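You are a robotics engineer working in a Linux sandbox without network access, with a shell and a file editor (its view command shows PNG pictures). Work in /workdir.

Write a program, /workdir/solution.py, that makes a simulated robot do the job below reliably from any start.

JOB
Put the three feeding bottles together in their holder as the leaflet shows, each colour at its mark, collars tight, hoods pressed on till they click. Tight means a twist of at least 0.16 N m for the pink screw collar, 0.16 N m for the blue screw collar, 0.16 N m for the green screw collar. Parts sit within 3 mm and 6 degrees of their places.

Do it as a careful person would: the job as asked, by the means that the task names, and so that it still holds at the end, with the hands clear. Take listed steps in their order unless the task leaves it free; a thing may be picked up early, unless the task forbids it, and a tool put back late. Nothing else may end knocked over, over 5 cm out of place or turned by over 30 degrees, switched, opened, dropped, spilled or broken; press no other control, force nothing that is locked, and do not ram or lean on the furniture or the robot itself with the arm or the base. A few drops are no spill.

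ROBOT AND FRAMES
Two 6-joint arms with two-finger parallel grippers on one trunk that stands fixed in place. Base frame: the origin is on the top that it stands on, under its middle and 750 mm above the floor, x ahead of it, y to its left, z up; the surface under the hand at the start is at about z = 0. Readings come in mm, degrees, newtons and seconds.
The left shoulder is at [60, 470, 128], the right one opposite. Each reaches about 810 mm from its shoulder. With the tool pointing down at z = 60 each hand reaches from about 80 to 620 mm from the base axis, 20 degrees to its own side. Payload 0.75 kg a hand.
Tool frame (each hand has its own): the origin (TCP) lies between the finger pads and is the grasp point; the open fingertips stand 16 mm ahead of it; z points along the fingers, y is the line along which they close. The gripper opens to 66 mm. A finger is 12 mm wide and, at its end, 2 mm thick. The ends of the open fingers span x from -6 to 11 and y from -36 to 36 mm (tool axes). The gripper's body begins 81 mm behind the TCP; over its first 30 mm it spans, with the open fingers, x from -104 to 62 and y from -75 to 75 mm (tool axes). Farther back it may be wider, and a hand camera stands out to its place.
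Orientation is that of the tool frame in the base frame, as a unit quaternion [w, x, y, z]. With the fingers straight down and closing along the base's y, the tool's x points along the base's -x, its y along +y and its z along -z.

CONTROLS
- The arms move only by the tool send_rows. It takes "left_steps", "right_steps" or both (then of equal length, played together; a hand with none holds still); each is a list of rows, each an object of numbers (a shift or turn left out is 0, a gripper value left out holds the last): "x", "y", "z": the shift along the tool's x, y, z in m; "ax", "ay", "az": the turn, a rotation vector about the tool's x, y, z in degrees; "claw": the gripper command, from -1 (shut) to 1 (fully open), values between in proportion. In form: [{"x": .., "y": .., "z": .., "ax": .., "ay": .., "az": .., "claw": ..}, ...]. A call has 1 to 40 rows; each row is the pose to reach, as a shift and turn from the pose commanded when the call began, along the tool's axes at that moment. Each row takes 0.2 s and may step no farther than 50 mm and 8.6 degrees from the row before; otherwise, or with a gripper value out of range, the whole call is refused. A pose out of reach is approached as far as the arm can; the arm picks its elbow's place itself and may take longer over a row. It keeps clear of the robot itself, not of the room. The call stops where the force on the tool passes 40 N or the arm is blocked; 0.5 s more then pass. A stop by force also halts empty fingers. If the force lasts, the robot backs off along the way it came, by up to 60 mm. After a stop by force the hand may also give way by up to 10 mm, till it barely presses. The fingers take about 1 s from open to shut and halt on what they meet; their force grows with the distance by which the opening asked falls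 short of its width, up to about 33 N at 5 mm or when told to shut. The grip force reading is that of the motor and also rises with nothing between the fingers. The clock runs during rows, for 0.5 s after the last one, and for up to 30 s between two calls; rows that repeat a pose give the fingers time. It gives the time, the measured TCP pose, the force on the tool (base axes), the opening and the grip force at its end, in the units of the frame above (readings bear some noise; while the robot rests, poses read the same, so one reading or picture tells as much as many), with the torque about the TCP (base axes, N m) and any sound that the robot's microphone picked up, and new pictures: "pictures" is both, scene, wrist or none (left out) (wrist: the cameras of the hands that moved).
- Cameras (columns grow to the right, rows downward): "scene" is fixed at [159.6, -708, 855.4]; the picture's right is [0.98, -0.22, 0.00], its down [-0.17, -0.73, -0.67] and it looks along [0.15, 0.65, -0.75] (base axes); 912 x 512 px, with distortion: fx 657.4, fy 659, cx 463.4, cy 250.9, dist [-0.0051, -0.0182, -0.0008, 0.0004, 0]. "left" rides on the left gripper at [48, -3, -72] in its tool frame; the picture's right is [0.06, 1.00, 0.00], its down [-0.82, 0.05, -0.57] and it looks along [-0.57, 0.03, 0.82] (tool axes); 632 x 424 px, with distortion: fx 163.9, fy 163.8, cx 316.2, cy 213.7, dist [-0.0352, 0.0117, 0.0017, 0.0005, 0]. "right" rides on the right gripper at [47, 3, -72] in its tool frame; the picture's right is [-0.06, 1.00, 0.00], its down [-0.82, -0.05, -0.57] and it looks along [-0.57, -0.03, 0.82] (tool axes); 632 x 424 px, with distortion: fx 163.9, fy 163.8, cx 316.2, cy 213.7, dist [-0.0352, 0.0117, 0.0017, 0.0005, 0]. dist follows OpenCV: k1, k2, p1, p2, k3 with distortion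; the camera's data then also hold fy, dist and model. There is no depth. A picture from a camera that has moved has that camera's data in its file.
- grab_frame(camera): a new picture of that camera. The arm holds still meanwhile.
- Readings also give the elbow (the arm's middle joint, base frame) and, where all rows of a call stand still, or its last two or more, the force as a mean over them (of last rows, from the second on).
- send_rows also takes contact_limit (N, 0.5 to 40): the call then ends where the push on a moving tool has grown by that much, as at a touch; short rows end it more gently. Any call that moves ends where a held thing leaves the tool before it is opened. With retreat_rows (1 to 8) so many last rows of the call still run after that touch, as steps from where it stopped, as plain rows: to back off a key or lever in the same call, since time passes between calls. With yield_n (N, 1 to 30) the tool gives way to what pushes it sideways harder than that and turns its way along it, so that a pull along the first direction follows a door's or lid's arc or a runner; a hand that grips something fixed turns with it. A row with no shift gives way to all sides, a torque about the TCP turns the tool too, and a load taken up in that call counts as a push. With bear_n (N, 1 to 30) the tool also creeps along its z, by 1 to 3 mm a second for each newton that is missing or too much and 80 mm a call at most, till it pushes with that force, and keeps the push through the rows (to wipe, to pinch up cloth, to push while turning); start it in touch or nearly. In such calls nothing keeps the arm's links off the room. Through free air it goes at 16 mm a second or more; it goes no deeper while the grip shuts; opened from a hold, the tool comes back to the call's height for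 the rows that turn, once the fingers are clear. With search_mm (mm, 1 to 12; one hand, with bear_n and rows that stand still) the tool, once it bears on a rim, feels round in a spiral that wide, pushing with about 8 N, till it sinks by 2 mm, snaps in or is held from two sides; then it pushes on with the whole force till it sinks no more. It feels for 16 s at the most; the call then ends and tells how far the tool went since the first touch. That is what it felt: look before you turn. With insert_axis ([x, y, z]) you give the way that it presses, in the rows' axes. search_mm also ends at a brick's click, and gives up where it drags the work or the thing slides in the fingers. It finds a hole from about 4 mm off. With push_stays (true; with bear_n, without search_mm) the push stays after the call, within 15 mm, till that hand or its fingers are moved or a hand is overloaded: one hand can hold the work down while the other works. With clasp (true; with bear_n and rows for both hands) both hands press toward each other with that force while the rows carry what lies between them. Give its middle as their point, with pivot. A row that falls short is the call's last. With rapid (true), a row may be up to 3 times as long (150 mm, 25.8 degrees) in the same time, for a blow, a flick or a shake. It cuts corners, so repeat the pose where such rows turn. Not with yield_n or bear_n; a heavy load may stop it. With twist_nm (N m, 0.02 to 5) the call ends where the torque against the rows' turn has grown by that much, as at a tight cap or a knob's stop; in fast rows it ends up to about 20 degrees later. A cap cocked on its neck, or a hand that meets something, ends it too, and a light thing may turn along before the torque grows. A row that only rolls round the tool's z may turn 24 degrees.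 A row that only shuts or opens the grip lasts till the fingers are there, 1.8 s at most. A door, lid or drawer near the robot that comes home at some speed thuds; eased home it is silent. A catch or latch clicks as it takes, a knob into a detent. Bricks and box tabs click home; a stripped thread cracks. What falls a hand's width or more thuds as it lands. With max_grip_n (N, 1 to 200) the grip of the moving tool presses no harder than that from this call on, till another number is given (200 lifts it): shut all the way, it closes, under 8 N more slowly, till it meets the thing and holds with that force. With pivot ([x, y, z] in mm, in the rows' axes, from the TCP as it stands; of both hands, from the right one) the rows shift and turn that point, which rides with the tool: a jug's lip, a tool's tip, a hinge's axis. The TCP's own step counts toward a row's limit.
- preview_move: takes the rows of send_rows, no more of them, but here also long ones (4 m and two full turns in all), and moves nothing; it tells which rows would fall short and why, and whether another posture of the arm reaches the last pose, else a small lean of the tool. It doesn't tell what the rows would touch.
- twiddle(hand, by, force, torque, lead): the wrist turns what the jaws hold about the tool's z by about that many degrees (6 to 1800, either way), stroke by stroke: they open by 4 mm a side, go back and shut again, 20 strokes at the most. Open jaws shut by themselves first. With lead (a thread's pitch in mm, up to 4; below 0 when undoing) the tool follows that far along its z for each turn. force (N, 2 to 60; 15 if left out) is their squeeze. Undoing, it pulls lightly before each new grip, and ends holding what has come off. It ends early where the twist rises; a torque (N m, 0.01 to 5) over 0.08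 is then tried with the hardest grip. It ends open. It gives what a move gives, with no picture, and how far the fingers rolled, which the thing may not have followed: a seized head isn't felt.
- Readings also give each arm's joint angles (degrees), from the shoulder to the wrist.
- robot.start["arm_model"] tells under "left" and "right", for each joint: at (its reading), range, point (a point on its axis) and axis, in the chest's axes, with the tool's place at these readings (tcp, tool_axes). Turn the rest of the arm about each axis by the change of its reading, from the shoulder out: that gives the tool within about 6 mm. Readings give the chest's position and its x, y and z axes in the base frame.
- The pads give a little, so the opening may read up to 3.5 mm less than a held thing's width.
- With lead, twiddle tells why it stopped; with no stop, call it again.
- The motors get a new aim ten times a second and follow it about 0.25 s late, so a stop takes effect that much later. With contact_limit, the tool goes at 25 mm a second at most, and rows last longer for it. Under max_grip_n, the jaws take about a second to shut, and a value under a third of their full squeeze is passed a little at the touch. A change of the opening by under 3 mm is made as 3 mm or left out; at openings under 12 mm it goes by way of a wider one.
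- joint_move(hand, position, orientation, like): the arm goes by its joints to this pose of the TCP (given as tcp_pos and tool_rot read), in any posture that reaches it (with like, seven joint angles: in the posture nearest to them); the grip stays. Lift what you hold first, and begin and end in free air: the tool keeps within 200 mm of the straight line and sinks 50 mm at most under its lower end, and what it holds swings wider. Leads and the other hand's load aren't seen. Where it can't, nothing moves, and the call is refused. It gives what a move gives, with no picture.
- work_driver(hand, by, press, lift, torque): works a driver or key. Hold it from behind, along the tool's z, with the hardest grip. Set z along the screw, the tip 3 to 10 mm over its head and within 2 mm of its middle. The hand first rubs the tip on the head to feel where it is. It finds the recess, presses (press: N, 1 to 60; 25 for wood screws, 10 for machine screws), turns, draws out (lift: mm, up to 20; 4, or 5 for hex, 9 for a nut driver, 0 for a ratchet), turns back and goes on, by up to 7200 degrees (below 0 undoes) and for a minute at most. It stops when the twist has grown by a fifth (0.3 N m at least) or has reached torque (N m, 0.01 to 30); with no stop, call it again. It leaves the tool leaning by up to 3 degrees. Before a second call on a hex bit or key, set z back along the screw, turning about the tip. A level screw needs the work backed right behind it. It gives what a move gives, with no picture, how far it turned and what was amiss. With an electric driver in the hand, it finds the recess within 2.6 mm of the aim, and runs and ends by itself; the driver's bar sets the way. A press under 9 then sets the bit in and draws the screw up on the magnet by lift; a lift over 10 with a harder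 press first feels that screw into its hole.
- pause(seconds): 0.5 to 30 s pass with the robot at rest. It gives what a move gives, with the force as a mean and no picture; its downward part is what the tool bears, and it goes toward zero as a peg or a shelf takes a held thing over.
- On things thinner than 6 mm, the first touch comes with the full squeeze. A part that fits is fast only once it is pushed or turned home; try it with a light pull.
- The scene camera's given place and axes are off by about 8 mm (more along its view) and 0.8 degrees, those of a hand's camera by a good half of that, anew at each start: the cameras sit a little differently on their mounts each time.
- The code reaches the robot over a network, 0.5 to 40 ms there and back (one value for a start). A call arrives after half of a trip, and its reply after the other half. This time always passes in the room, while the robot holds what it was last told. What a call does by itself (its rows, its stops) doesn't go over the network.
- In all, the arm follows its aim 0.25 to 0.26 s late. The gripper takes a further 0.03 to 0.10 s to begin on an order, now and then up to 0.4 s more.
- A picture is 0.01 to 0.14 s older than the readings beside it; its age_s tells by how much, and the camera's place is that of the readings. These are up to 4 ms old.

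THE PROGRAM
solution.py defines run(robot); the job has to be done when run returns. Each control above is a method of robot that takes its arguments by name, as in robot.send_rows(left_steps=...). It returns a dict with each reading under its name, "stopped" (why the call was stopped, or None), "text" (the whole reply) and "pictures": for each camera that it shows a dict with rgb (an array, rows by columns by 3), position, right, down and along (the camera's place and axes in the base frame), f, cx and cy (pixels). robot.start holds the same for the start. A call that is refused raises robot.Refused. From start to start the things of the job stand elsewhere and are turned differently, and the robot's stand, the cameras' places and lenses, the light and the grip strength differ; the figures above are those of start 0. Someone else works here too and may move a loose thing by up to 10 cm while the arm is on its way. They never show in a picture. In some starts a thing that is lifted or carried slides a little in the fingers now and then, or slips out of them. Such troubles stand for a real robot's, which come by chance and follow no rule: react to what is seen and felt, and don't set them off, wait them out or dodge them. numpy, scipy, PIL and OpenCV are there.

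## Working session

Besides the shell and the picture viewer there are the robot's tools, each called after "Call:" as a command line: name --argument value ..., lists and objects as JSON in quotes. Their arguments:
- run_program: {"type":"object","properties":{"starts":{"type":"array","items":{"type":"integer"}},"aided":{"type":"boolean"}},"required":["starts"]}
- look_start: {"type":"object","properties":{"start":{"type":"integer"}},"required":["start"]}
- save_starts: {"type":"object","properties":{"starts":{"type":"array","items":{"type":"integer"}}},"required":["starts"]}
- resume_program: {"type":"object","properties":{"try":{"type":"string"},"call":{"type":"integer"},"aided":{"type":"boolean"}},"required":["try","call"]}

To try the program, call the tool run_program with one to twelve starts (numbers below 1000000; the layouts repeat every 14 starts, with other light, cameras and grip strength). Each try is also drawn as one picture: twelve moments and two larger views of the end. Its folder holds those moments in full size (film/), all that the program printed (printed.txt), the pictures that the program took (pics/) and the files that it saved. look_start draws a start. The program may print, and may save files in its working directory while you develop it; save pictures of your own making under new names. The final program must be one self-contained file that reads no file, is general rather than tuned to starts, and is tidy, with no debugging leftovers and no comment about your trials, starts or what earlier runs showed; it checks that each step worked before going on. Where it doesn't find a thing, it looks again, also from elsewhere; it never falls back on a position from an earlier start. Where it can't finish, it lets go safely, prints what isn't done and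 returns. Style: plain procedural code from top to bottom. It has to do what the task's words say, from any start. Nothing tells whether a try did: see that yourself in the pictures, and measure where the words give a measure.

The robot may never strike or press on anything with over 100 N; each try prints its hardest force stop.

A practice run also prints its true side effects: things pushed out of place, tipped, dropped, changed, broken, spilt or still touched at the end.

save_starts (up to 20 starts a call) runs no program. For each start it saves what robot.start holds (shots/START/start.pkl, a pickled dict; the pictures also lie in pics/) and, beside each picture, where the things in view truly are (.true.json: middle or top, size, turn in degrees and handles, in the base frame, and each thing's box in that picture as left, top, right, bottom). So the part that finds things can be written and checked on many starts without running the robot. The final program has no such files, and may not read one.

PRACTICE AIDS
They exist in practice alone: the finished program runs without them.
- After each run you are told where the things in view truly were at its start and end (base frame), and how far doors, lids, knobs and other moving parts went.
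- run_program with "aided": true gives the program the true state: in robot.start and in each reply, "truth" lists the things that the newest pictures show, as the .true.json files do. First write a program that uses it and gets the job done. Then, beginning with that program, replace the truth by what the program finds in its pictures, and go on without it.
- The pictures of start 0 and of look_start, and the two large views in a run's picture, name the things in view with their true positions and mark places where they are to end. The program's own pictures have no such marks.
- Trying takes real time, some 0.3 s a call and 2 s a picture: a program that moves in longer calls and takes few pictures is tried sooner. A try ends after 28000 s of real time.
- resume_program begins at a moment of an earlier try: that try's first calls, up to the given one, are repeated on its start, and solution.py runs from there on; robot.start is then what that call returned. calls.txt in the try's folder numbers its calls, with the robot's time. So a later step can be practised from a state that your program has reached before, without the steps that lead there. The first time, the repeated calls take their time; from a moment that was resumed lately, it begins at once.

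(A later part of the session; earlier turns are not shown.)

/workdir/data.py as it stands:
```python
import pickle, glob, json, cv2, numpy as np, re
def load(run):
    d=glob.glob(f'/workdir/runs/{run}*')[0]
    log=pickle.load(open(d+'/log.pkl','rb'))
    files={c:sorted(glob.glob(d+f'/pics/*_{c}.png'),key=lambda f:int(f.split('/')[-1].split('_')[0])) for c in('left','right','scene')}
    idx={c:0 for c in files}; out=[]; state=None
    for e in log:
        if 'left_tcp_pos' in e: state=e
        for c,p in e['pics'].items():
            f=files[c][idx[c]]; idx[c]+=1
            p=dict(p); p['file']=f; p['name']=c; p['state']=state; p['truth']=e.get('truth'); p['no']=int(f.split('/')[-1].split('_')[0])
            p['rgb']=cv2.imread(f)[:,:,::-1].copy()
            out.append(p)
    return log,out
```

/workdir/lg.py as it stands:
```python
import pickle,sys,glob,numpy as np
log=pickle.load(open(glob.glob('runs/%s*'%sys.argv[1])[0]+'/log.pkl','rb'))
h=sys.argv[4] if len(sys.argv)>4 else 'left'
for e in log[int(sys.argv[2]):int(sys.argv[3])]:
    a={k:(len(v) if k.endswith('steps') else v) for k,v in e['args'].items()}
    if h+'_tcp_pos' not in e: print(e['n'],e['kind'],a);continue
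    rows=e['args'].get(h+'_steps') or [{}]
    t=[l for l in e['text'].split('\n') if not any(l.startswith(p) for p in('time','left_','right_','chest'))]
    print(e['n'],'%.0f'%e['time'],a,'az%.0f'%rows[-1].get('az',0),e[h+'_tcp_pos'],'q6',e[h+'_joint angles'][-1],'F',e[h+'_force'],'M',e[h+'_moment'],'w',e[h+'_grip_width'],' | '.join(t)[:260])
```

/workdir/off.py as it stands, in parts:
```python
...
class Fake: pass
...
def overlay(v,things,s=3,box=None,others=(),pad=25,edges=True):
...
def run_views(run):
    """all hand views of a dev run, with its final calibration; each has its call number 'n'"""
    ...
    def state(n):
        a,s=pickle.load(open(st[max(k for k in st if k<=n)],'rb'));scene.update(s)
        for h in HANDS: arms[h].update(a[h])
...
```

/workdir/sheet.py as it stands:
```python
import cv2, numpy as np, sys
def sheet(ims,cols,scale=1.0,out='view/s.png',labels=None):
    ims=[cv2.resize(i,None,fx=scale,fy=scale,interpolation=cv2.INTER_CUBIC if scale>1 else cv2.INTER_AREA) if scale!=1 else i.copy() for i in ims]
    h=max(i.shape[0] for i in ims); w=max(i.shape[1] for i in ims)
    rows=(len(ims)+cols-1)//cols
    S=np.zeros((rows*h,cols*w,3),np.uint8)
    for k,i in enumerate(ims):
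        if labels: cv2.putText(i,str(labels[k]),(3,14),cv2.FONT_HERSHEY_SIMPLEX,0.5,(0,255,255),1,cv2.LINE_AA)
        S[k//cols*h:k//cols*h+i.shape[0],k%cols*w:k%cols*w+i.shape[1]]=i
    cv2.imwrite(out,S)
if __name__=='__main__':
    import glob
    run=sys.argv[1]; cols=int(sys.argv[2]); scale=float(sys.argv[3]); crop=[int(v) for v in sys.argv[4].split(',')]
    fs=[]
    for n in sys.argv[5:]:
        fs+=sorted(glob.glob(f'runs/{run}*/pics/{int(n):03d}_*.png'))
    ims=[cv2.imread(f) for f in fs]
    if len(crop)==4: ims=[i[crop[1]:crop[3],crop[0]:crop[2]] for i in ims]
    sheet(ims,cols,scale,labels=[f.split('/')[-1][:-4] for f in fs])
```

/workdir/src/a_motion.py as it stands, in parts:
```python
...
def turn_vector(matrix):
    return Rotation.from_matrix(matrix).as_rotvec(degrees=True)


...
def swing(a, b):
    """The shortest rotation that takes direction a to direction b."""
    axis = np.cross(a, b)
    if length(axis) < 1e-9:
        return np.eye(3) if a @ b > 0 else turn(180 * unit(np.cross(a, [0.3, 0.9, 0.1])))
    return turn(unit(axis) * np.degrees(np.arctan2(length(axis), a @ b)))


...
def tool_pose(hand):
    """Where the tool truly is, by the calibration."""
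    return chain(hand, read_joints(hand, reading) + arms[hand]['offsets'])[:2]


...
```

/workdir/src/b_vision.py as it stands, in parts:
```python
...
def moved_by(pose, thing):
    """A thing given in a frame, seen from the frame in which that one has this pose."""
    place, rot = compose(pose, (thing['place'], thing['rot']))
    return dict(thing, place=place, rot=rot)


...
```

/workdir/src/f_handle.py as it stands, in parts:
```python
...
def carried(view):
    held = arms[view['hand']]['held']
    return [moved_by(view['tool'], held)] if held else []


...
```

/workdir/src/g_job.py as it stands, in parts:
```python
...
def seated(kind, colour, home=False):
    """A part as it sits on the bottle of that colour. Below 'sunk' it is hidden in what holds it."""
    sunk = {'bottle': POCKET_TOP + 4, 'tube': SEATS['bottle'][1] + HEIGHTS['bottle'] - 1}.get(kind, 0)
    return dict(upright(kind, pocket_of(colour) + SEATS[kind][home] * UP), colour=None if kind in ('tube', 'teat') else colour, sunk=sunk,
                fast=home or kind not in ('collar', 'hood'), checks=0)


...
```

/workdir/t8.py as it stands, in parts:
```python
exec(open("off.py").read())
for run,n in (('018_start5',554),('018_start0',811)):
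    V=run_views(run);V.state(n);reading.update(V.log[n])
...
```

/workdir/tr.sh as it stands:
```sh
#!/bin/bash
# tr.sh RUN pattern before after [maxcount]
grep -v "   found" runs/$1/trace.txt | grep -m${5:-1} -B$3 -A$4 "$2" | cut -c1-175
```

```bash
cd /workdir; python3 lg.py 018_start5 544 555 right | cut -c1-150; grep -h -A0 "held \[" runs/018_start*/trace.txt | awk '{print}' | grep -E "w4[5-9]" | cut -c1-120 | head -60
```

```text
544 grab_frame {'camera': 'right'}
545 898 {'right_steps': 3} az-0 [410.7, -94.5, 68.9] q6 -86.9 F [3.9, 4.3, 1.3] M [-0.09, 0.12, -0.02] w 59.4 right joints allow a turn about the tool
546 901 {'right_steps': 9, 'contact_limit': 9} az-1 [410.4, -95.8, 33.4] q6 -86.9 F [0.9, 2.3, 1.7] M [-0.1, 0.15, 0.01] w 59.4 right joints allow a t
547 902 {'right_steps': 3} az0 [411.1, -93.3, 35.5] q6 -87.0 F [-2.5, -3.5, -1.0] M [-0.01, -0.07, 0.03] w 59.4 right joints allow a turn about the to
548 903 {'right_steps': 3} az0 [409.7, -93.6, 34.1] q6 -87.0 F [5.5, 6.4, -0.2] M [-0.16, 0.1, 0.0] w 59.4 right joints allow a turn about the tool's 
549 905 {'right_steps': 4, 'contact_limit': 9} az-0 [409.4, -93.1, 27.4] q6 -87.1 F [1.2, 0.1, 2.6] M [-0.1, 0.1, -0.01] w 59.4 right joints allow a t
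550 906 {'right_steps': 3} az-0 [409.1, -95.5, 22.0] q6 -87.0 F [-3.5, -4.4, 0.8] M [0.16, -0.08, 0.0] w 59.4 right joints allow a turn about the tool
551 907 {'right_steps': 3} az0 [409.1, -94.8, 22.0] q6 -86.9 F [1.5, -0.3, -3.6] M [0.13, -0.07, 0.01] w 59.4 right joints allow a turn about the tool
552 909 {'right_steps': 1, 'max_grip_n': 12} az0 [409.1, -94.7, 22.5] q6 -86.9 F [5.0, 5.3, -0.3] M [-0.05, 0.13, -0.01] w 48.5 right joints allow a t
553 910 {'right_steps': 7} az1 [410.0, -91.9, 81.0] q6 -87.2 F [0.5, 0.2, -4.0] M [0.16, -0.02, 0.0] w 48.5 right joints allow a turn about the tool's
554 grab_frame {'camera': 'right'}
[385 662s]    held [-0.6  0.  -2.1 -0.2 -1.1  0. ] s0.80/0.82 ERR [-1.5 -1.9  0.8] t0/1 w48.9
[388 666s]    held [ 0.3  0.  -0.4 -0.3  0.3  0. ] s0.77/0.82 ERR [-2.  -0.7  0.1] t1/1 w48.9
[441 758s]    held [-1.4  0.1 -0.9 -0.  -1.6  0. ] s0.76/0.87 ERR [-1.   2.  -0.4] t1/0 w49.7
[445 766s]    held [ 0.2 -0.3 -0.5  1.   0.9  0. ] s0.71/0.85 ERR [-2.   1.6  1.4] t1/1 w49.7
[464 794s]    held [ 0.8  0.1 -1.8 -0.6 -1.   0.1] s0.56/0.86 ERR [-0.5 -0.   0.2] t1/0 w49.7
[467 798s]    held [ 0.  -0.2  0.1  0.1  0.9 -0. ] s0.67/0.85 ERR [-2.3 -1.2  0.9] t2/2 w49.7
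[548 929s]    held [ 0.6  0.1 -1.7 -0.4 -0.4  0. ] s0.57/0.84 ERR [-1.4 -0.7  0.4] t0/0 w48.9
[551 933s]    held [-0.  -0.2  0.1  0.6 -0.5 -0.1] s0.72/0.84 ERR [-2.6 -1.4  0.6] t1/1 w48.9
[602 1024s]    held [-0.1  0.   0.1  0.3 -6.1 -0. ] s0.83/0.70 ERR [-2.4  0.  -0.9] t6/0 w47.2
[606 1030s]    held [ 0.5 -0.3 -1.  -0.9  0.1 -0. ] s0.81/0.70 ERR [-1.4 -1.2  1.9] t1/6 w47.2
[628 1066s]    held [-0.8 -0.2  0.6 -1.9  4.1  0. ] s0.85/0.73 ERR [-1.5 -1.4 -0.8] t5/0 w48.3
[631 1070s]    held [ 2.  -0.1 -1.4  0.5 -6.9  0.2] s0.82/0.73 ERR [-2.6  0.3  1.4] t7/5 w48.3
[655 1104s]    held [  0.8  -0.1   0.5  -2.9 -11.6   0.3] s0.79/0.73 ERR [-4.   0.3 -0.5] t7/7 w48.3
[657 1109s]    held [-0.3 -0.6 -1.1 -1.8  1.9 -0.3] s0.82/0.71 ERR [-2.4  0.   0.8] t2/2 w48.3
[694 1174s]    held [-0.1  0.1  0.1  0.3 -0.9  0. ] s0.86/0.73 ERR [-1.8 -0.  -1.2] t1/0 w48.3
[698 1180s]    held [ 0.8 -0.1 -1.1 -0.6 -0.9 -0. ] s0.82/0.72 ERR [-0.9  0.3  2. ] t1/2 w48.3
[720 1214s]    held [ 2.1 -0.2 -0.4 -1.5 -2.7  0. ] s0.70/0.73 ERR [-2.4  1.7  0.5] t3/0 w47.2
[723 1219s]    held [-0.7  0.   0.6  1.   1.8 -0. ] s0.76/0.73 ERR [-2.2  0.4  1. ] t1/2 w47.2
[774 1282s]    held [ -3.7  -0.4   9.9  -1.2 -13.5   0.5] s0.68/0.80 ERR [-1.7  0.6  1.1] t19/21 w46.2
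[776 1284s]    held [-1.7  0.2  0.6  0.7  5.2 -0.2] s0.81/0.86 ERR [-2.6 -1.5  0.1] t5/1 w46.2
[811 1343s]    held [-0.   0.2 -3.4  0.3 -3.7  0. ] s0.80/0.68 ERR [-0.8 -0.  -0.6] t4/0 w47.5
[344 584s]    held [-1.1  0.3 -0.2 -0.  -1.5  0. ] s0.80/0.83 ERR [ 0.5 -0.5  0.8] t1/0 w49.9
[347 588s]    held [ 0.4 -0.  -0.6  0.1  0.6 -0. ] s0.79/0.83 ERR [-1.7 -1.3  1.3] t1/2 w49.9
[400 678s]    held [-0.3 -0.1  0.  -0.1 -1.5  0. ] s0.78/0.88 ERR [2.9 1.6 0. ] t1/0 w49.9
[404 682s]    held [-0.1 -0.1  0.1  0.4  0.   0. ] s0.80/0.87 ERR [ 2.9  0.8 -0.4] t0/1 w49.9
[432 721s]    held [-1.3  0.4 -2.9 -0.5 -1.2  0. ] s0.74/0.84 ERR [ 1.5 -2.4  0.7] t1/0 w49.5
[435 725s]    held [ 0.2 -0.1 -0.2  0.5 -0.2  0. ] s0.78/0.83 ERR [-1.  -0.9  0.6] t1/1 w49.5
[487 814s]    held [-0.7 -0.1 -1.1 -0.1 -1.3  0. ] s0.76/0.85 ERR [ 3.3  1.4 -0.1] t1/1 w49.9
[491 820s]    held [-0.1 -0.1  0.2  0.2  0.   0. ] s0.76/0.85 ERR [ 2.9  0.6 -0.7] t0/1 w49.9
[515 855s]    held [-1.2  0.2 -1.   0.2 -1.7  0. ] s0.78/0.85 ERR [ 1.1 -1.7  0.8] t2/0 w49.9
[518 860s]    held [ 0.2 -0.  -0.2  0.1  0.6  0. ] s0.77/0.84 ERR [-2.  -0.8  1.1] t0/1 w49.9
[578 959s]    held [-3.2  0.3 -2.4  0.   2.8 -0. ] s0.87/0.71 ERR [1.5 1.  0.3] t3/0 w47.2
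[581 963s]    held [-0.4 -0.2  0.5 -0.4  2.1  0.1] s0.83/0.72 ERR [ 0.1 -1.9 -0.4] t2/3 w47.2
[619 1028s]    held [-0.9 -0.1 -0.5  0.  -0.2  0. ] s0.84/0.72 ERR [2.  1.3 0.4] t0/0 w48.0
[623 1034s]    held [ 0.4  0.1 -0.8 -1.3 -1.  -0.1] s0.75/0.70 ERR [1.5 0.9 0.2] t2/0 w48.0
[645 1068s]    held [-1.4  0.3 -1.1 -0.1 -0.8  0. ] s0.78/0.72 ERR [ 0.1 -1.4  0.1] t0/1 w48.4
[649 1074s]    held [ 0.9 -0.  -0.9 -0.6 -1.8 -0. ] s0.80/0.72 ERR [-3.7  0.8  1.2] t2/1 w48.4
[688 1136s]    held [ 0.5 -0.  -1.5 -0.1 -1.3  0. ] s0.88/0.70 ERR [1.3 1.2 0.6] t2/0 w48.0
[692 1142s]    held [ 0.8  0.  -1.  -0.9 -1.8 -0. ] s0.87/0.70 ERR [ 2.9  0.1 -0.4] t2/2 w48.0
[719 1182s]    held [ 1.2  0.3 -1.1 -0.1 -1.7  0. ] s0.88/0.70 ERR [ 0.7 -0.8 -0.3] t1/0 w47.6
[723 1188s]    held [ 0.8  0.  -0.8 -0.3 -1.3 -0. ] s0.81/0.70 ERR [-1.   0.5  1.6] t1/2 w47.6
[320 530s]    held [ 2.3  0.2 -1.4 -0.  -1.   0. ] s0.83/0.87 ERR [-0.1  3.8  2. ] t1/1 w49.9
[323 535s]    held [ 0.1 -0.1 -0.1 -0.3  0.3  0. ] s0.72/0.86 ERR [-1.2  3.6  1.2] t1/1 w49.9
[377 626s]    held [-1.  -0.2 -1.3  0.3 -1.7  0. ] s0.76/0.86 ERR [0.9 4.9 0.5] t1/0 w49.9
[381 633s]    held [ 0.1  0.1 -0.2 -0.7  0.5 -0. ] s0.79/0.86 ERR [ 0.3  4.3 -1.3] t1/1 w49.9
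[408 671s]    held [ 1.1  0.1 -1.9  0.  -1.6  0. ] s0.81/0.87 ERR [0.3 3.5 1.6] t1/0 w48.5
[411 676s]    held [-1.2 -0.1  1.3  0.4 -2.2  0. ] s0.58/0.88 ERR [-1.   1.8 -0.4] t2/2 w48.5
[462 768s]    held [ 0.1  0.  -0.   0.2 -1.5  0. ] s0.77/0.86 ERR [ 1.7  4.4 -0.6] t2/0 w48.5
[466 773s]    held [ 0.  -0.  -0.1 -0.3  0.3 -0. ] s0.81/0.87 ERR [ 1.4  4.2 -0.3] t0/1 w48.5
[497 815s]    held [ 1.9  0.  -3.2  0.1 -1.2  0. ] s0.84/0.87 ERR [-0.1  3.   1. ] t1/1 w48.5
[500 819s]    held [-0.4  0.1  0.3 -0.5 -0.6 -0. ] s0.58/0.87 ERR [-0.6  3.4  0.5] t0/2 w48.5
[554 910s]    held [ 0.6  0.  -3.9  0.3 -0.9  0. ] s0.86/0.69 ERR [0.7 4.4 0.3] t1/1 w48.5
[414 758s]    held [ 0.5  0.  -0.5  0.6 -1.6 -0.1] s0.81/0.86 ERR [ 1.8 -1.   1. ] t2/0 w49.9
[417 762s]    held [ 0.2  0.1 -0.4 -0.7  0.7  0.1] s0.79/0.87 ERR [ 1.4 -0.6  1.2] t1/2 w49.9
[475 858s]    held [-0.6 -0.  -0.7  0.6 -2.1  0. ] s0.79/0.86 ERR [ 2.   1.9 -0.3] t2/0 w49.6
[479 863s]    held [-0.1 -0.2  0.2  0.1  0.1  0. ] s0.76/0.87 ERR [ 2.4  1.4 -0.8] t0/2 w49.6
[502 896s]    held [-1.2  0.1 -3.6  0.3 -1.5  0. ] s0.79/0.87 ERR [ 2.1 -0.4  1.4] t2/0 w49.0
[505 900s]    held [-0.2  0.5  0.3 -1.5 -1.1 -0. ] s0.63/0.87 ERR [ 1.9 -1.   0.9] t2/1 w49.0
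[561 993s]    held [-0.3 -0.1  0.   0.3 -1.8  0. ] s0.79/0.88 ERR [1.9 1.5 0. ] t2/0 w49.9
[565 999s]    held [ 0.1  0.2 -0.2 -0.7  0.9 -0. ] s0.74/0.88 ERR [ 1.8  1.5 -0.7] t1/2 w49.9
```

```bash
cd /workdir; cat > t9.py <<'E'
exec(open("off.py").read())
V=run_views('018_start0');ims=[]
for n in (602,606,628,631,655,657,774,776):
    V.state(n+1);v=V[n]
    h=arms['left']['held']
    if not h or n in(602,628,655,774):
        V.state(n+1);h=arms['left']['held']
    if not h: continue
    t=moved_by(v['tool'],h)
    im=overlay(v,[t],3,(216,110,416,330));cv2.putText(im,str(n),(5,20),0,.7,(0,255,255),2);ims.append(cv2.resize(im,None,fx=.65,fy=.65,interpolation=cv2.INTER_AREA))
while len(ims)%4: ims.append(0*ims[0])
cv2.imwrite('view/a.png',np.vstack([np.hstack(ims[k:k+4]) for k in range(0,len(ims),4)]))
E
python3 t9.py
```

```text
(no output)
```

View /workdir/view/a.png

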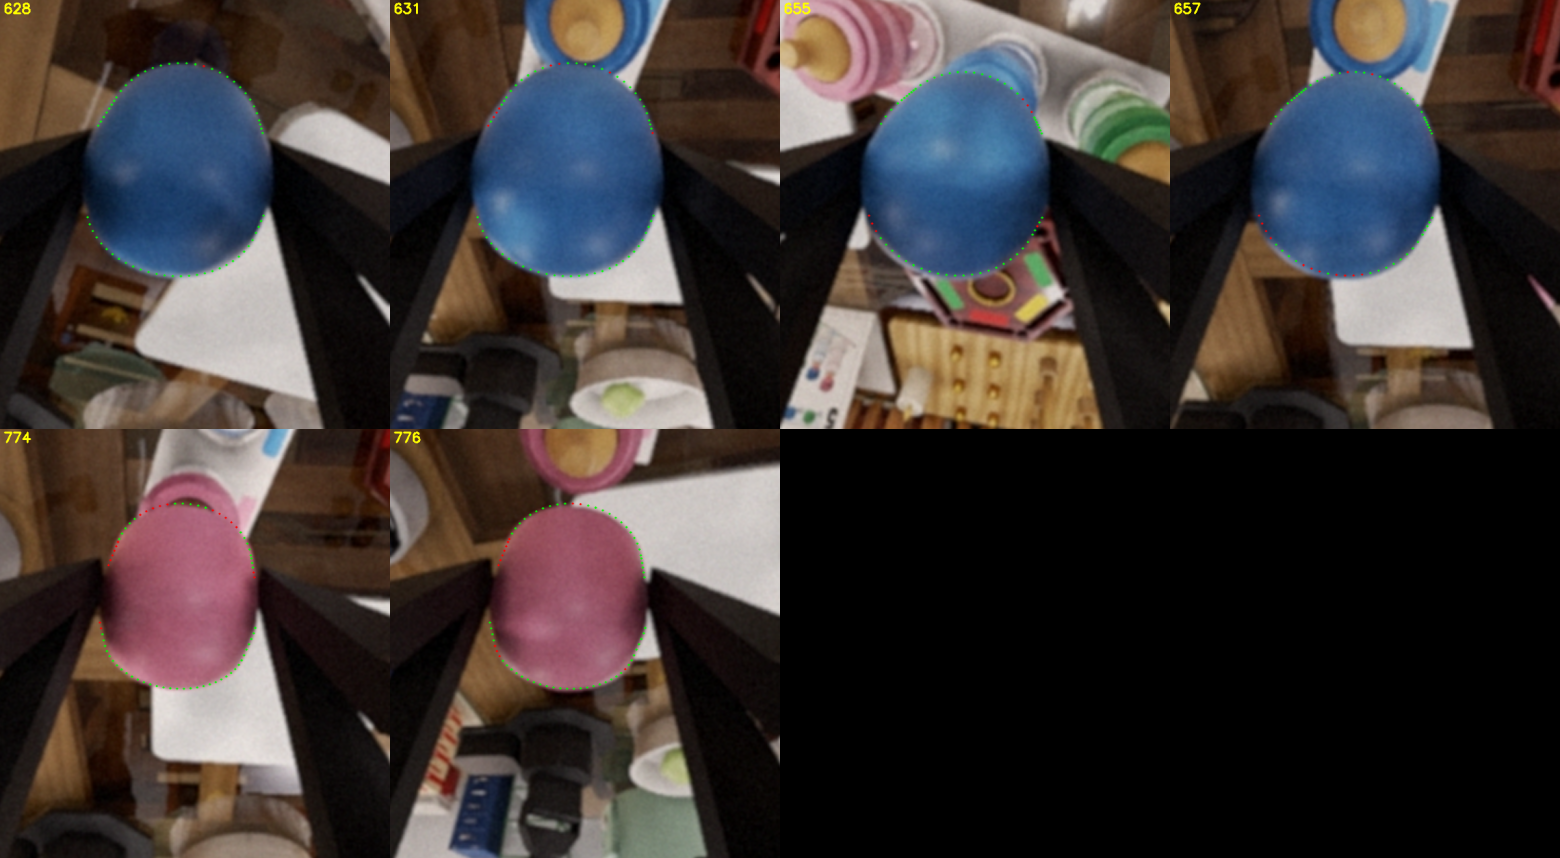

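```bash
cd /workdir; for r in 018_start0 018_start2 018_start5 018_start8 018_start11; do echo == $r; awk '/TAKE/{k=$4" "$5" "$6} /held \[/{line=$0; s=$0; sub(/.*held \[/,"",s); sub(/\].*/,"",s); n=split(s,a," "); m=0; for(i=1;i<=3;i++) if(a[i]>2.5||a[i]<-2.5) m=1; for(i=4;i<=5;i++) if(a[i]>3.5||a[i]<-3.5) m=1; if(m) print k, line}' runs/$r/trace.txt | cut -c1-150; done
```

```text
== 018_start0
left blue bottle [50 135s]    held [ 0.4 -0.  -3.1 -0.1 -0.   0. ] s0.77/0.84 ERR [-2.5 -1.5  1.5] t0/0 w39.2
left pink bottle [72 169s]    held [ 0.7 -0.5 -2.7  0.9 -0.6  0. ] s0.75/0.84 ERR [-3.3 -1.   3. ] t1/0 w37.8
left green bottle [95 206s]    held [ 1.6 -0.  -3.   0.1 -0.4  0. ] s0.75/0.84 ERR [-3.2 -0.5  3.1] t0/1 w37.8
left tube [192.8 [185 350s]    held [ -4.8  -0.   14.3  -0.3 -16.9  -1. ] s0.55/0.85 ERR [ -1.3   2.6 -11.3] t86/114 w8.9
right blue hood [602 1024s]    held [-0.1  0.   0.1  0.3 -6.1 -0. ] s0.83/0.70 ERR [-2.4  0.  -0.9] t6/0 w47.2
left blue hood [628 1066s]    held [-0.8 -0.2  0.6 -1.9  4.1  0. ] s0.85/0.73 ERR [-1.5 -1.4 -0.8] t5/0 w48.3
left blue hood [631 1070s]    held [ 2.  -0.1 -1.4  0.5 -6.9  0.2] s0.82/0.73 ERR [-2.6  0.3  1.4] t7/5 w48.3
left blue hood [655 1104s]    held [  0.8  -0.1   0.5  -2.9 -11.6   0.3] s0.79/0.73 ERR [-4.   0.3 -0.5] t7/7 w48.3
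left pink hood [774 1282s]    held [ -3.7  -0.4   9.9  -1.2 -13.5   0.5] s0.68/0.80 ERR [-1.7  0.6  1.1] t19/21 w46.2
left pink hood [776 1284s]    held [-1.7  0.2  0.6  0.7  5.2 -0.2] s0.81/0.86 ERR [-2.6 -1.5  0.1] t5/1 w46.2
right green hood [811 1343s]    held [-0.   0.2 -3.4  0.3 -3.7  0. ] s0.80/0.68 ERR [-0.8 -0.  -0.6] t4/0 w47.5
== 018_start2
left blue bottle [49 132s]    held [-1.2  0.5 -3.3 -0.3 -0.1  0. ] s0.75/0.82 ERR [-3.7 -0.   2.2] t0/0 w39.0
left pink bottle [74 169s]    held [-0.5  0.6 -3.2 -0.2 -0.5  0. ] s0.76/0.83 ERR [-4.7 -0.   3.2] t0/1 w37.8
left pink bottle [78 178s]    held [ 0.4 -0.   5.5  0.   0.6 -0. ] s0.77/0.86 ERR [-2.3 -0.1  2.4] t1/1 w37.8
left green bottle [100 210s]    held [-0.6  0.2 -2.8  0.1  0.   0. ] s0.80/0.83 ERR [-5.2  0.2  2.8] t0/0 w39.0
left green collar [432 721s]    held [-1.3  0.4 -2.9 -0.5 -1.2  0. ] s0.74/0.84 ERR [ 1.5 -2.4  0.7] t1/0 w49.5
left green hood [578 959s]    held [-3.2  0.3 -2.4  0.   2.8 -0. ] s0.87/0.71 ERR [1.5 1.  0.3] t3/0 w47.2
== 018_start5
left green collar [497 815s]    held [ 1.9  0.  -3.2  0.1 -1.2  0. ] s0.84/0.87 ERR [-0.1  3.   1. ] t1/1 w48.5
right pink hood [554 910s]    held [ 0.6  0.  -3.9  0.3 -0.9  0. ] s0.86/0.69 ERR [0.7 4.4 0.3] t1/1 w48.5
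== 018_start8
left pink bottle [153 377s]    held [-0.9 -0.1 -2.7  0.3 -0.1  0. ] s0.71/0.84 ERR [-2.1  0.3  1.3] t0/0 w38.0
left blue bottle [179 415s]    held [-0.9 -0.4 -2.6  0.4 -0.4  0. ] s0.81/0.84 ERR [-0.4 -0.2  1.1] t0/0 w38.6
left teat [184.1 [280 567s]    held [ 0.1 -0.1 -0.6  0.3 -6.4  0. ] s0.69/0.68 ERR [4.9 0.6 3.8] t6/17 w24.6
left green collar [502 896s]    held [-1.2  0.1 -3.6  0.3 -1.5  0. ] s0.79/0.87 ERR [ 2.1 -0.4  1.4] t2/0 w49.0
left pink collar [592 1039s]    held [ 0.2  0.5  0.  -3.6  1.3 -0.2] s0.65/0.88 ERR [ 1.4 -0.9  0.8] t4/3 w49.6
right green hood [778 1345s]    held [-3.  -0.3  0.7 -0.3  4.1  0.1] s0.77/0.74 ERR [2.1 1.7 0.1] t4/0 w47.0
left green hood [805 1384s]    held [ 0.7 -0.2 -3.  -0.9 -0.3  0. ] s0.69/0.72 ERR [ 1.3  0.2 -0.4] t1/0 w48.4
left green hood [808 1390s]    held [-2.   0.3  0.8  1.1  6.7 -0.1] s0.71/0.70 ERR [ 2.2 -2.  -0.7] t7/1 w48.4
left green hood [860 1467s]    held [-0.9  0.2  1.1  0.3  3.8 -0. ] s0.74/0.78 ERR [ 1.3 -2.5 -0.9] t4/5 w48.4
== 018_start11
```

```bash
cd /workdir; for r in 018_start0 018_start2 018_start5 018_start8 018_start11; do echo == $r; grep TROUBLE runs/$r/trace.txt | cut -c1-130 | uniq -f2 -c; done; grep -h "seated.*hood 2" runs/018*/trace.txt | cut -c1-130
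```

```text
== 018_start0
      1 [168 316s] TROUBLE the tube has slipped out of the left hand
      1 [195 370s] TROUBLE the tube is not where it was
      1 [259 469s] TROUBLE the right hand was stopped in row 5 (right hand): the held thing left the tool; the commanded pose is now the m
      1 [283 515s] TROUBLE the fingers have missed the teat
      1 [641 1085s] TROUBLE the blue hood does not sit in its place
      1 [733 1233s] TROUBLE the pink hood does not sit in its place
      1 [738 1240s] TROUBLE things have moved round the pink hood
      2 [748 1252s] TROUBLE the way to the pink hood is blocked
     10 [811 1343s] TROUBLE there is no free spot for the hood
== 018_start2
== 018_start5
      1 [278 475s] TROUBLE the fingers have missed the teat
     10 [554 910s] TROUBLE there is no free spot for the hood
== 018_start8
      1 [295 589s] TROUBLE the teat is not where it was
      1 [369 696s] TROUBLE the fingers have missed the teat
      2 [819 1407s] TROUBLE the green hood does not sit in its place
== 018_start11
     10 [146 276s] TROUBLE the way to the tube is blocked
[641 1085s]    seated blue hood 2 [ 1.8  4.4  2.2 -6.4  4.5  0. ] s0.78/1.00 TRUE [237, 123, 155] t7 y-89
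[668 1126s]    seated blue hood 2 [-0.9 -0.7  0.7  3.2 -3.1  0. ] s0.76/1.00 TRUE [234, 118, 153] t0 y174
[680 1148s]    seated blue hood 2 [-0.7 -0.9  1.7  3.9  1.8  0. ] s0.71/1.00 TRUE [234, 118, 152] t0 y174
[733 1233s]    seated pink hood 2 [  0.4  -5.6 -10.   24.8   4.4   0. ] s0.38/1.00 TRUE [208, 27, 152] t20 y-136
[733 1233s]    seated pink hood 2 [ -1.1 -13.1  -0.2  19.9  -1.6   0. ] s0.69/1.00 TRUE [208, 27, 152] t20 y-136
[786 1300s]    seated pink hood 2 [-1.3 -0.3  0.5 -0.4  0.2  0. ] s0.76/1.00 TRUE [207, 40, 153] t0 y-147
[799 1322s]    seated pink hood 2 [-0.2 -0.1  0.1  4.2  2.5  0. ] s0.68/1.00 TRUE [208, 40, 152] t0 y-147
[592 980s]    seated green hood 2 [0.1 0.3 0.3 5.7 1.3 0. ] s0.78/1.00 TRUE [270, 82, 153] t0 y-113
[605 1002s]    seated green hood 2 [ 0.5 -0.1  1.5  4.2 -0.5  0. ] s0.75/1.00 TRUE [270, 82, 152] t0 y-113
[662 1092s]    seated pink hood 2 [ 0.1 -1.1  0.6 -0.6  0.6  0. ] s0.71/1.00 TRUE [256, 245, 153] t0 y-47
[674 1113s]    seated pink hood 2 [ 0.  -1.1  1.4 -0.8  2.3  0. ] s0.71/1.00 TRUE [256, 245, 152] t0 y-47
[733 1202s]    seated blue hood 2 [ 0.4  0.2 -0.2  1.  -0.2  0. ] s0.72/1.00 TRUE [263, 164, 153] t0 y-114
[745 1223s]    seated blue hood 2 [ 0.1 -0.1  1.   1.5 -4.3  0. ] s0.76/1.00 TRUE [263, 164, 152] t0 y-114
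[681 1191s]    seated blue hood 2 [1.3 1.1 0.3 1.  3.9 0. ] s0.76/1.00 TRUE [268, 168, 153] t0 y-103
[693 1212s]    seated blue hood 2 [0.5 1.4 0.7 2.2 3.3 0. ] s0.74/1.00 TRUE [267, 168, 152] t0 y-103
[752 1304s]    seated pink hood 2 [-0.1  0.6  1.7  0.3  1.   0. ] s0.73/1.00 TRUE [263, 250, 153] t0 y-90
[764 1326s]    seated pink hood 2 [ 0.   0.3  1.4 -2.1  2.2  0. ] s0.68/1.00 TRUE [263, 250, 152] t0 y-90
[819 1407s]    seated green hood 2 [0.4 1.2 1.  6.8 1.7 0. ] s0.79/1.00 TRUE [271, 86, 153] t0 y-161
[845 1445s]    seated green hood 2 [ 1.   0.4 -0.   7.6 -1.   0. ] s0.78/1.00 TRUE [271, 85, 153] t0 y-159
[872 1484s]    seated green hood 2 [ 0.8  0.6  0.1  5.3 -2.4  0. ] s0.76/1.00 TRUE [272, 86, 153] t0 y-137
[884 1505s]    seated green hood 2 [ 0.7 -0.2  1.7  1.4 -4.3  0. ] s0.72/1.00 TRUE [271, 86, 152] t0 y-137
```

```bash
cd /workdir; grep -v "   found" runs/018_start0/trace.txt | awk -F'[][ ]' '$2>=720 && $2<=790' | cut -c1-170; python3 lg.py 018_start0 722 734 | cut -c1-170
```

```text
[720 1214s]    held [ 2.1 -0.2 -0.4 -1.5 -2.7  0. ] s0.70/0.73 ERR [-2.4  1.7  0.5] t3/0 w47.2
[720 1214s] SET pink
[723 1219s]    held [-0.7  0.   0.6  1.   1.8 -0. ] s0.76/0.73 ERR [-2.2  0.4  1. ] t1/2 w47.2
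[723 1219s]    holder [-0.1 -0.5  0.   0.  -0.   0.1] s0.84/0.32
[723 1219s]    seated pink collar 1 [-1.  -0.5  1.7 -0.1 -0.3  0. ] s0.83/0.56 
[725 1223s]    ease 1 True [-0.5  1.1 -1. ] [0.6, -2.7, 2.3] 
[728 1227s]    ease 1 True [-0.4 -1.7  3.5] [-0.3, 0.3, 0.9] STOP
[733 1233s]    seated pink hood 2 [  0.4  -5.6 -10.   24.8   4.4   0. ] s0.38/1.00 TRUE [208, 27, 152] t20 y-136
[733 1233s]    seated pink hood 2 [ -1.1 -13.1  -0.2  19.9  -1.6   0. ] s0.69/1.00 TRUE [208, 27, 152] t20 y-136
[733 1233s] TROUBLE the pink hood does not sit in its place
[735 1236s] TAKE left pink hood [205.4  27.4 153.1] t20.0 s0.69/1.00 a12 h1.2 tries2 TRUE [208, 27, 152] t20 y-136
[738 1240s]    look [-1.2 -0.3  2.6  8.6  1.9  0.9] pink hood [204.2  27.2 155.7] t28.5 s0.66/1.00 ERR [-3.8  0.2  3.7] t29/20
[738 1240s] TROUBLE things have moved round the pink hood
[740 1242s] TAKE left pink hood [204.2  27.2 155.7] t28.5 s0.66/1.00 a24 h1.1 tries2 TRUE [208, 27, 152] t20 y-136
[744 1246s]    look [ 0.7  1.8  1.3  2.4 -1.1 -0.6] pink hood [204.8  28.9 157. ] t30.9 s0.69/1.00 ERR [-3.2  1.9  5. ] t31/20
[748 1252s]    ease 2 False [-0.8 -2.8  4.3] [0.2, -4.9, 0.3] STOP
[748 1252s] TROUBLE the way to the pink hood is blocked
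[751 1255s] TAKE left pink hood [204.8  28.9 157. ] t30.9 s0.69/1.00 a24 h1.3 tries2 TRUE [208, 27, 152] t20 y-136
[755 1259s]    look [0.8 1.9 4.4 1.6 0.1 0.1] pink hood [205.6  30.9 161.4] t32.6 s0.67/1.00 ERR [-2.4  3.9  9.4] t33/20
[758 1263s]    ease 2 False [ 0.5 -2.9  4.7] [-1.3, 2.2, -3.0] STOP
[758 1263s] TROUBLE the way to the pink hood is blocked
[761 1267s] TAKE left pink hood [205.6  30.9 161.4] t32.6 s0.67/1.00 a24 h0.5 tries2 TRUE [208, 27, 152] t20 y-136
[763 1268s]    look [-0.1  0.2  2.1  0.   0.3  0.2] pink hood [205.5  31.1 163.5] t32.6 s0.72/1.00 ERR [-2.5  4.1 11.5] t33/20
[765 1272s]    ease 1 True [-0.9  0.9  1.2] [2.8, -10.5, 1.6] 
[769 1276s]    ease 2 True [ 0.7 -2.3  1.4] [2.1, -4.4, 1.8] 
[772 1280s]    grip 46.2 10.2
[774 1282s]    held [ -3.7  -0.4   9.9  -1.2 -13.5   0.5] s0.68/0.80 ERR [-1.7  0.6  1.1] t19/21 w46.2
[774 1282s] SET pink
[776 1284s]    held [-1.7  0.2  0.6  0.7  5.2 -0.2] s0.81/0.86 ERR [-2.6 -1.5  0.1] t5/1 w46.2
[776 1284s]    holder [-0.3 -0.1  0.   0.   0.   0.1] s0.85/0.23
[776 1284s]    seated pink collar 1 [-1.  -0.4  1.5 -0.9 -0.1  0. ] s0.78/0.70 
[779 1288s]    settle 3 [-0.4 -1.1  1.2] [-0.2 -0.2 -0. ]
[780 1291s]    ease 1 True [-0.2 -0.1  0.1] [0.4, -0.2, 2.0] 
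[781 1293s]    ease 1 True [-0.1  0.4  1. ] [-2.1, 3.7, 5.1] 
[786 1300s]    seated pink hood 2 [-1.3 -0.3  0.5 -0.4  0.2  0. ] s0.76/1.00 TRUE [207, 40, 153] t0 y-147
[786 1300s] PRESS pink
[788 1304s]    ease 1 True [-0.  -0.5  1.1] [2.6, -8.7, 3.1] 
[790 1307s]    ease 1 True [ 0.6 -0.1 -0.3] [3.1, -8.1, 1.8] 
722 1219 {'left_steps': 8} az32 [201.4, 7.9, 207.1] q6 -32.1 F [2.0, -8.8, 2.9] M [-0.08, 0.0, 0.0] w 47.2 left joints allow a turn about the tool's z of: [140.0, -200.0]
723 grab_frame {'camera': 'left'}
724 1220 {'left_steps': 3} az1 [206.8, 35.8, 191.8] q6 -34.3 F [2.7, -10.1, 2.2] M [0.12, 0.02, 0.0] w 47.2 left joints allow a turn about the tool's z of: [140.0, -210.0
725 1223 {'left_steps': 9, 'contact_limit': 9} az0 [206.3, 35.9, 156.1] q6 -34.8 F [0.6, -2.7, 2.3] M [0.14, -0.01, 0.01] w 47.2 left joints allow a turn about the tool's
726 1224 {'left_steps': 3} az-0 [207.5, 34.6, 156.4] q6 -34.3 F [-2.6, 7.3, -1.6] M [-0.09, -0.01, 0.05] w 47.2 left joints allow a turn about the tool's z of: [140.0, -2
727 1225 {'left_steps': 3} az0 [206.8, 34.6, 156.8] q6 -34.3 F [-0.5, 4.7, -2.7] M [-0.09, -0.11, -0.03] w 47.2 left joints allow a turn about the tool's z of: [140.0, -2
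728 1227 {'left_steps': 4, 'contact_limit': 9} az0 [206.3, 33.1, 151.6] q6 -34.2 F [-0.3, 0.3, 0.9] M [-0.13, -0.04, 0.01] w 47.2 left joints allow a turn about the tool'
729 1228 {'left_steps': 1, 'max_grip_n': 200} az0 [206.3, 33.1, 151.6] q6 -34.2 F [0.1, 1.6, 0.0] M [-0.09, -0.05, -0.02] w 60.2 left joints allow a turn about the tool's
730 1229 {'left_steps': 6} az-0 [206.6, 31.6, 211.3] q6 -34.3 F [-1.9, 7.6, -3.4] M [-0.12, -0.02, 0.0] w 60.2 left joints allow a turn about the tool's z of: [140.0, -21
731 grab_frame {'camera': 'left'}
732 1233 {'left_steps': 17} az-111 [209.2, 39.7, 218.4] q6 75.6 F [1.6, -3.2, -0.5] M [-0.12, 0.02, -0.02] w 65.9 left joints allow a turn about the tool's z of: [250.0, 
733 grab_frame {'camera': 'left'}
```

```bash
cd /workdir; cat > t9.py <<'E'
exec(open("off.py").read())
V=run_views('018_start0');ims=[]
for n in (720,723,731,733):
    V.state(722);v=V[n]
    t=[scene['stacks']['pink'][-1]]+(carried(v) if n<730 else [seated('hood','pink')])
    im=overlay(v,t,3,(216,40,416,330));cv2.putText(im,str(n),(5,20),0,.7,(0,255,255),2);ims.append(cv2.resize(im,None,fx=.65,fy=.65,interpolation=cv2.INTER_AREA))
    print(n,[(x['name'],x['centre'],x['tilt']) for x in v['truth'] if 'pink' in x['name']],v['tool'][0])
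cv2.imwrite('view/a.png',np.hstack(ims))
for n in range(724,731):
    reading.update(V.log[n]);print(n,tool_pose('left')[0],turn_vector(swing(-UP,tool_pose('left')[1][:,2])),moved_by(tool_pose('left'),arms['left']['held'])['place'],V.log[n]['stopped'],V.log[n].get('heard'))
E
python3 t9.py
```

```text
720 [('pink feeding bottle', [208.0, 41.0, 67.0], 0), ('pink screw collar', [208.0, 41.0, 124.0], 0), ('pink teat hood', [127.0, -54.0, 75.0], 0)] [126.22 -56.46  74.87]
723 [('pink feeding bottle', [208.0, 41.0, 67.0], 0), ('pink screw collar', [208.0, 41.0, 124.0], 0), ('pink teat hood', [202.0, 12.0, 210.0], 2)] [199.17   8.76 210.71]
731 [('pink feeding bottle', [208.0, 41.0, 67.0], 0), ('pink screw collar', [208.0, 41.0, 124.0], 0), ('pink teat hood', [208.0, 27.0, 152.0], 20)] [204.36  32.61 215.  ]
733 [('pink feeding bottle', [208.0, 41.0, 67.0], 0), ('pink screw collar', [208.0, 41.0, 124.0], 0), ('pink teat hood', [208.0, 27.0, 152.0], 20)] [207.01  41.85 221.76]
724 [204.8   37.61 195.25] [1.36 0.38 0.  ] [205.8   41.34 174.77] None None
725 [204.37  37.5  159.55] [1.13 0.48 0.  ] [205.36  41.14 139.05] None None
726 [205.58  36.21 159.85] [0.92 0.19 0.  ] [206.65  39.78 139.34] None None
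727 [204.88  36.2  160.26] [1.04 0.42 0.  ] [205.86  39.82 139.76] None None
728 [204.4   34.68 155.06] [0.37 0.34 0.  ] [205.4   38.06 134.52] stopped in row 3 (left hand): the force on the tool changed by as much as was asked; the commanded pose now lies on the row's line, as far along as the tool got None
729 [204.4   34.68 155.06] [0.37 0.34 0.  ] [205.4   38.06 134.52] None None
730 [204.58  33.53 214.75] [-0.31  0.11  0.  ] [205.68  36.66 194.18] None None
```

View /workdir/view/a.png

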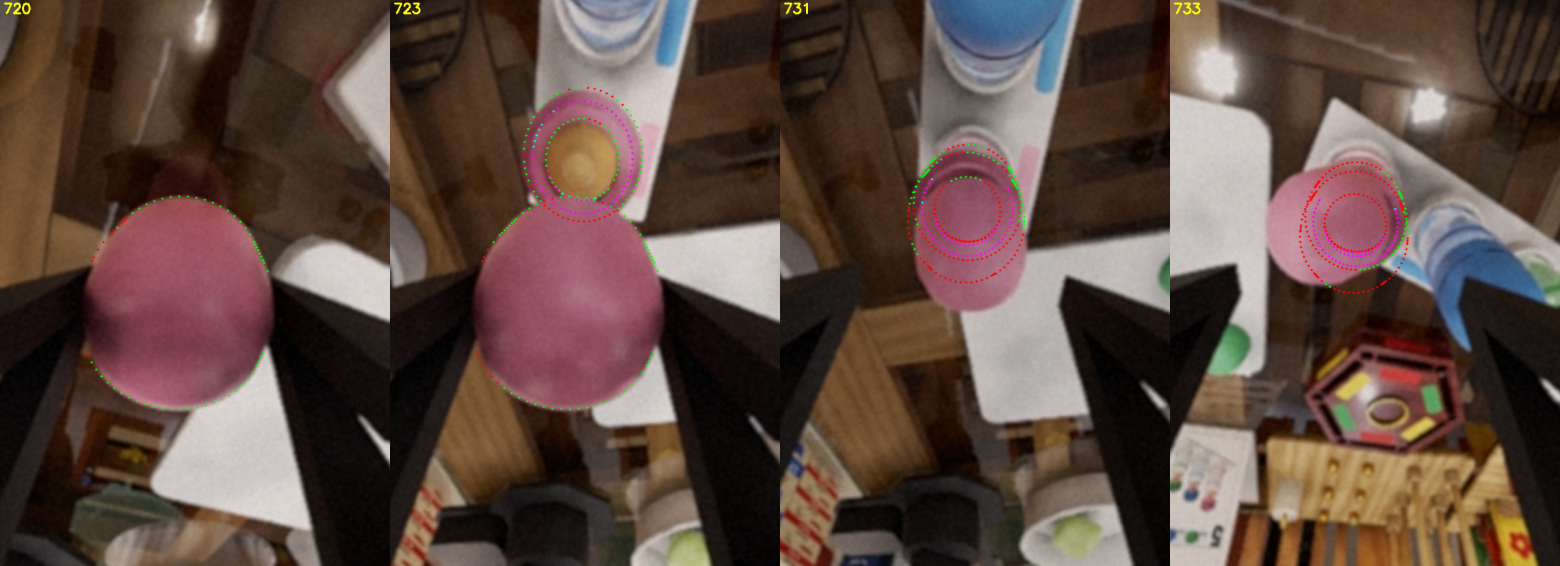

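```bash
cd /workdir; ./tr.sh 018_start0 "missed the teat" 6 7; python3 lg.py 018_start0 280 284 | cut -c1-160;  python3 lg.py 018_start0 280 284 right| cut -c1-160; ./tr.sh 018_start5 "missed the teat" 5 6; ./tr.sh 018_start8 "missed the teat" 5 6; grep -h -A7 "TAKE.*teat" runs/018*/trace.txt | grep "   grip" | awk '{printf "%s/%s ",$4,$5}'
```

```text
[262 473s] SEARCH [('teat', None)] [217.4 -49.4  73.9]
[269 488s] TAKE left teat [215.4 -53.4  29.1] t2.8 s0.80/1.00 a6 h0.5 tries2 TRUE [216, -54, 28] t0 y-79
[273 502s]    look [-0.2 -1.6 -1.6 -1.2 -2.6  0. ] teat [215.2 -54.9  27.5] t0.2 s0.85/1.00 ERR [-0.8 -0.9 -0.5] t0/0
[276 507s]    ease 1 True [0.  0.1 4. ] [0.4, -0.4, 2.1] 
[279 511s]    ease 1 True [ 0.  -1.2 -0.3] [-0.1, -1.5, 2.8] 
[282 515s]    grip 34.3 8.6
[283 515s] TROUBLE the fingers have missed the teat
[286 519s] TAKE left teat [215.2 -54.9  27.5] t0.2 s0.85/1.00 a6 h0.4 tries2 TRUE [217, -55, 28] t0 y-76
[290 522s]    look [ 0.8 -0.6  0.   0.2  0.1 -0. ] teat [216.1 -55.6  27.6] t0.0 s0.85/1.00 ERR [-0.9 -0.6 -0.4] t0/0
[293 526s]    settle 3 [-0.1 -0.5 -1.3] [-0.1 -0.2  0.1]
[294 529s]    ease 1 True [ 0.2 -0.5  1.3] [0.4, -1.7, 2.3] 
[296 532s]    ease 1 True [-0.6  1.2 -1.4] [0.0, 1.0, 1.5] 
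[299 536s]    grip 26.2 3.5
[301 538s]    held [-1.9 -0.1  1.2 -0.3  1.9  0. ] s0.63/0.73 ERR [ 0.1 -1.7 -0.9] t3/1 w24.6
280 512 {'left_steps': 3} az-0 [216.7, -55.7, 21.7] q6 27.5 F [1.9, -8.8, -0.6] M [0.11, 0.09, 0.01] w 41.9 left joints allow a turn about the tool's z of: [200
281 514 {'left_steps': 3} az0 [217.4, -55.8, 22.2] q6 27.5 F [0.9, -2.8, -2.3] M [0.14, -0.01, 0.06] w 42.1 left joints allow a turn about the tool's z of: [200
282 515 {'left_steps': 1, 'max_grip_n': 4} az0 [217.5, -56.0, 22.7] q6 27.5 F [1.4, -4.5, 1.2] M [0.12, 0.08, 0.02] w 34.3 left joints allow a turn about the to
283 515 {'left_steps': 1, 'max_grip_n': 200} az0 [217.7, -56.1, 23.1] q6 27.5 F [0.9, -5.2, -2.8] M [0.08, 0.08, 0.04] w 41.6 left joints allow a turn about the
280 512 {'left_steps': 3} az0 [271.3, -272.3, 240.3] q6 10.8 F [2.3, 1.5, 0.4] M [0.02, -0.01, 0.02] w 65.9 left joints allow a turn about the tool's z of: [200
281 514 {'left_steps': 3} az0 [271.2, -272.4, 240.4] q6 10.8 F [2.0, 2.4, -0.2] M [0.02, -0.03, 0.03] w 65.9 left joints allow a turn about the tool's z of: [20
282 515 {'left_steps': 1, 'max_grip_n': 4} az0 [271.2, -272.4, 240.4] q6 10.8 F [1.0, 0.7, 0.0] M [0.04, -0.07, 0.04] w 65.9 left joints allow a turn about the 
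283 515 {'left_steps': 1, 'max_grip_n': 200} az0 [271.1, -272.5, 240.4] q6 10.8 F [1.1, 1.8, -0.3] M [0.04, -0.04, 0.0] w 65.9 left joints allow a turn about th
[268 460s]    settle 3 [ 0.8 -0.7  0. ] [-0.1 -0.  -0. ]
[269 463s]    ease 1 True [ 0.7 -1.3  3.7] [0.2, -0.3, 2.3] 
[273 467s]    settle 4 [-0.2  0.2 -3.4] [-0.1  0.  -0. ]
[274 469s]    ease 1 True [-0.3  1.3 -1.9] [-1.8, 5.9, -0.7] 
[277 473s]    grip 33.2 3.9
[278 475s] TROUBLE the fingers have missed the teat
[281 478s] TAKE left teat [213.9 -34.6  28.1] t0.2 s0.84/1.00 a0 h0.4 tries2 TRUE [213, -34, 28] t0 y-35
[284 481s]    look [-1.2  2.9  0.1  0.4  0.5 -0. ] teat [212.6 -31.7  28.2] t0.5 s0.85/1.00 ERR [-0.4  2.3  0.2] t0/0
[286 484s]    ease 1 True [-0.2 -0.5  5. ] [0.8, -0.6, 2.5] 
[289 488s]    settle 3 [ 0.3 -0.2  0.1] [0.1 0.  0.1]
[290 489s]    ease 1 True [ 0.9 -0.2 -0.7] [0.5, -0.5, 1.9] 
[291 491s]    grip 26.8 2.2
[357 679s]    look [-0.1 -2.5  0.3  0.   0.7 -0. ] teat [219.8 -34.5  27.8] t0.2 s0.74/1.00 ERR [ 1.8 -0.5 -0.2] t0/0
[360 685s]    ease 1 True [-1.   0.6  1.1] [-0.5, -0.4, 2.8] 
[364 689s]    settle 4 [0.3 0.6 0.9] [ 0.1 -0.2  0.2]
[365 691s]    ease 1 True [-0.4 -1.2  3.1] [0.5, -2.1, 1.8] 
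[368 695s]    grip 34.5 2.5
[369 696s] TROUBLE the fingers have missed the teat
[372 700s] TAKE left teat [219.8 -34.5  27.8] t0.2 s0.74/1.00 a0 h0.5 tries2 TRUE [217, -30, 28] t0 y-57
[375 702s]    look [-0.7  3.6 -0.1  0.2  0.2 -0. ] teat [219.1 -30.9  27.7] t0.3 s0.82/1.00 ERR [ 2.1 -0.9 -0.3] t0/0
[378 707s]    ease 1 True [0.3 1.3 0.7] [0.6, -1.7, 1.1] 
[381 711s]    ease 1 True [-0.5 -0.1 -0.4] [0.3, -1.5, 1.7] 
[382 713s]    grip 27.0 4.0
[384 715s]    held [-0.3  0.3 -0.6  0.   0.4  0. ] s0.83/0.72 ERR [5.1 0.8 0.3] t0/0 w24.4
27.0/3.1 26.2/11.9 34.3/8.6 26.2/3.5 23.5/0.7 23.8/6.0 26.5/2.8 26.5/2.3 25.7/10.3 25.0/0.4 26.6/3.2 23.2/3.7 26.6/2.4 33.2/3.9 26.8/2.2 26.7/3.1 26.4/2.0 24.6/0.3 34.5/2.5 27.0/4.0 
```

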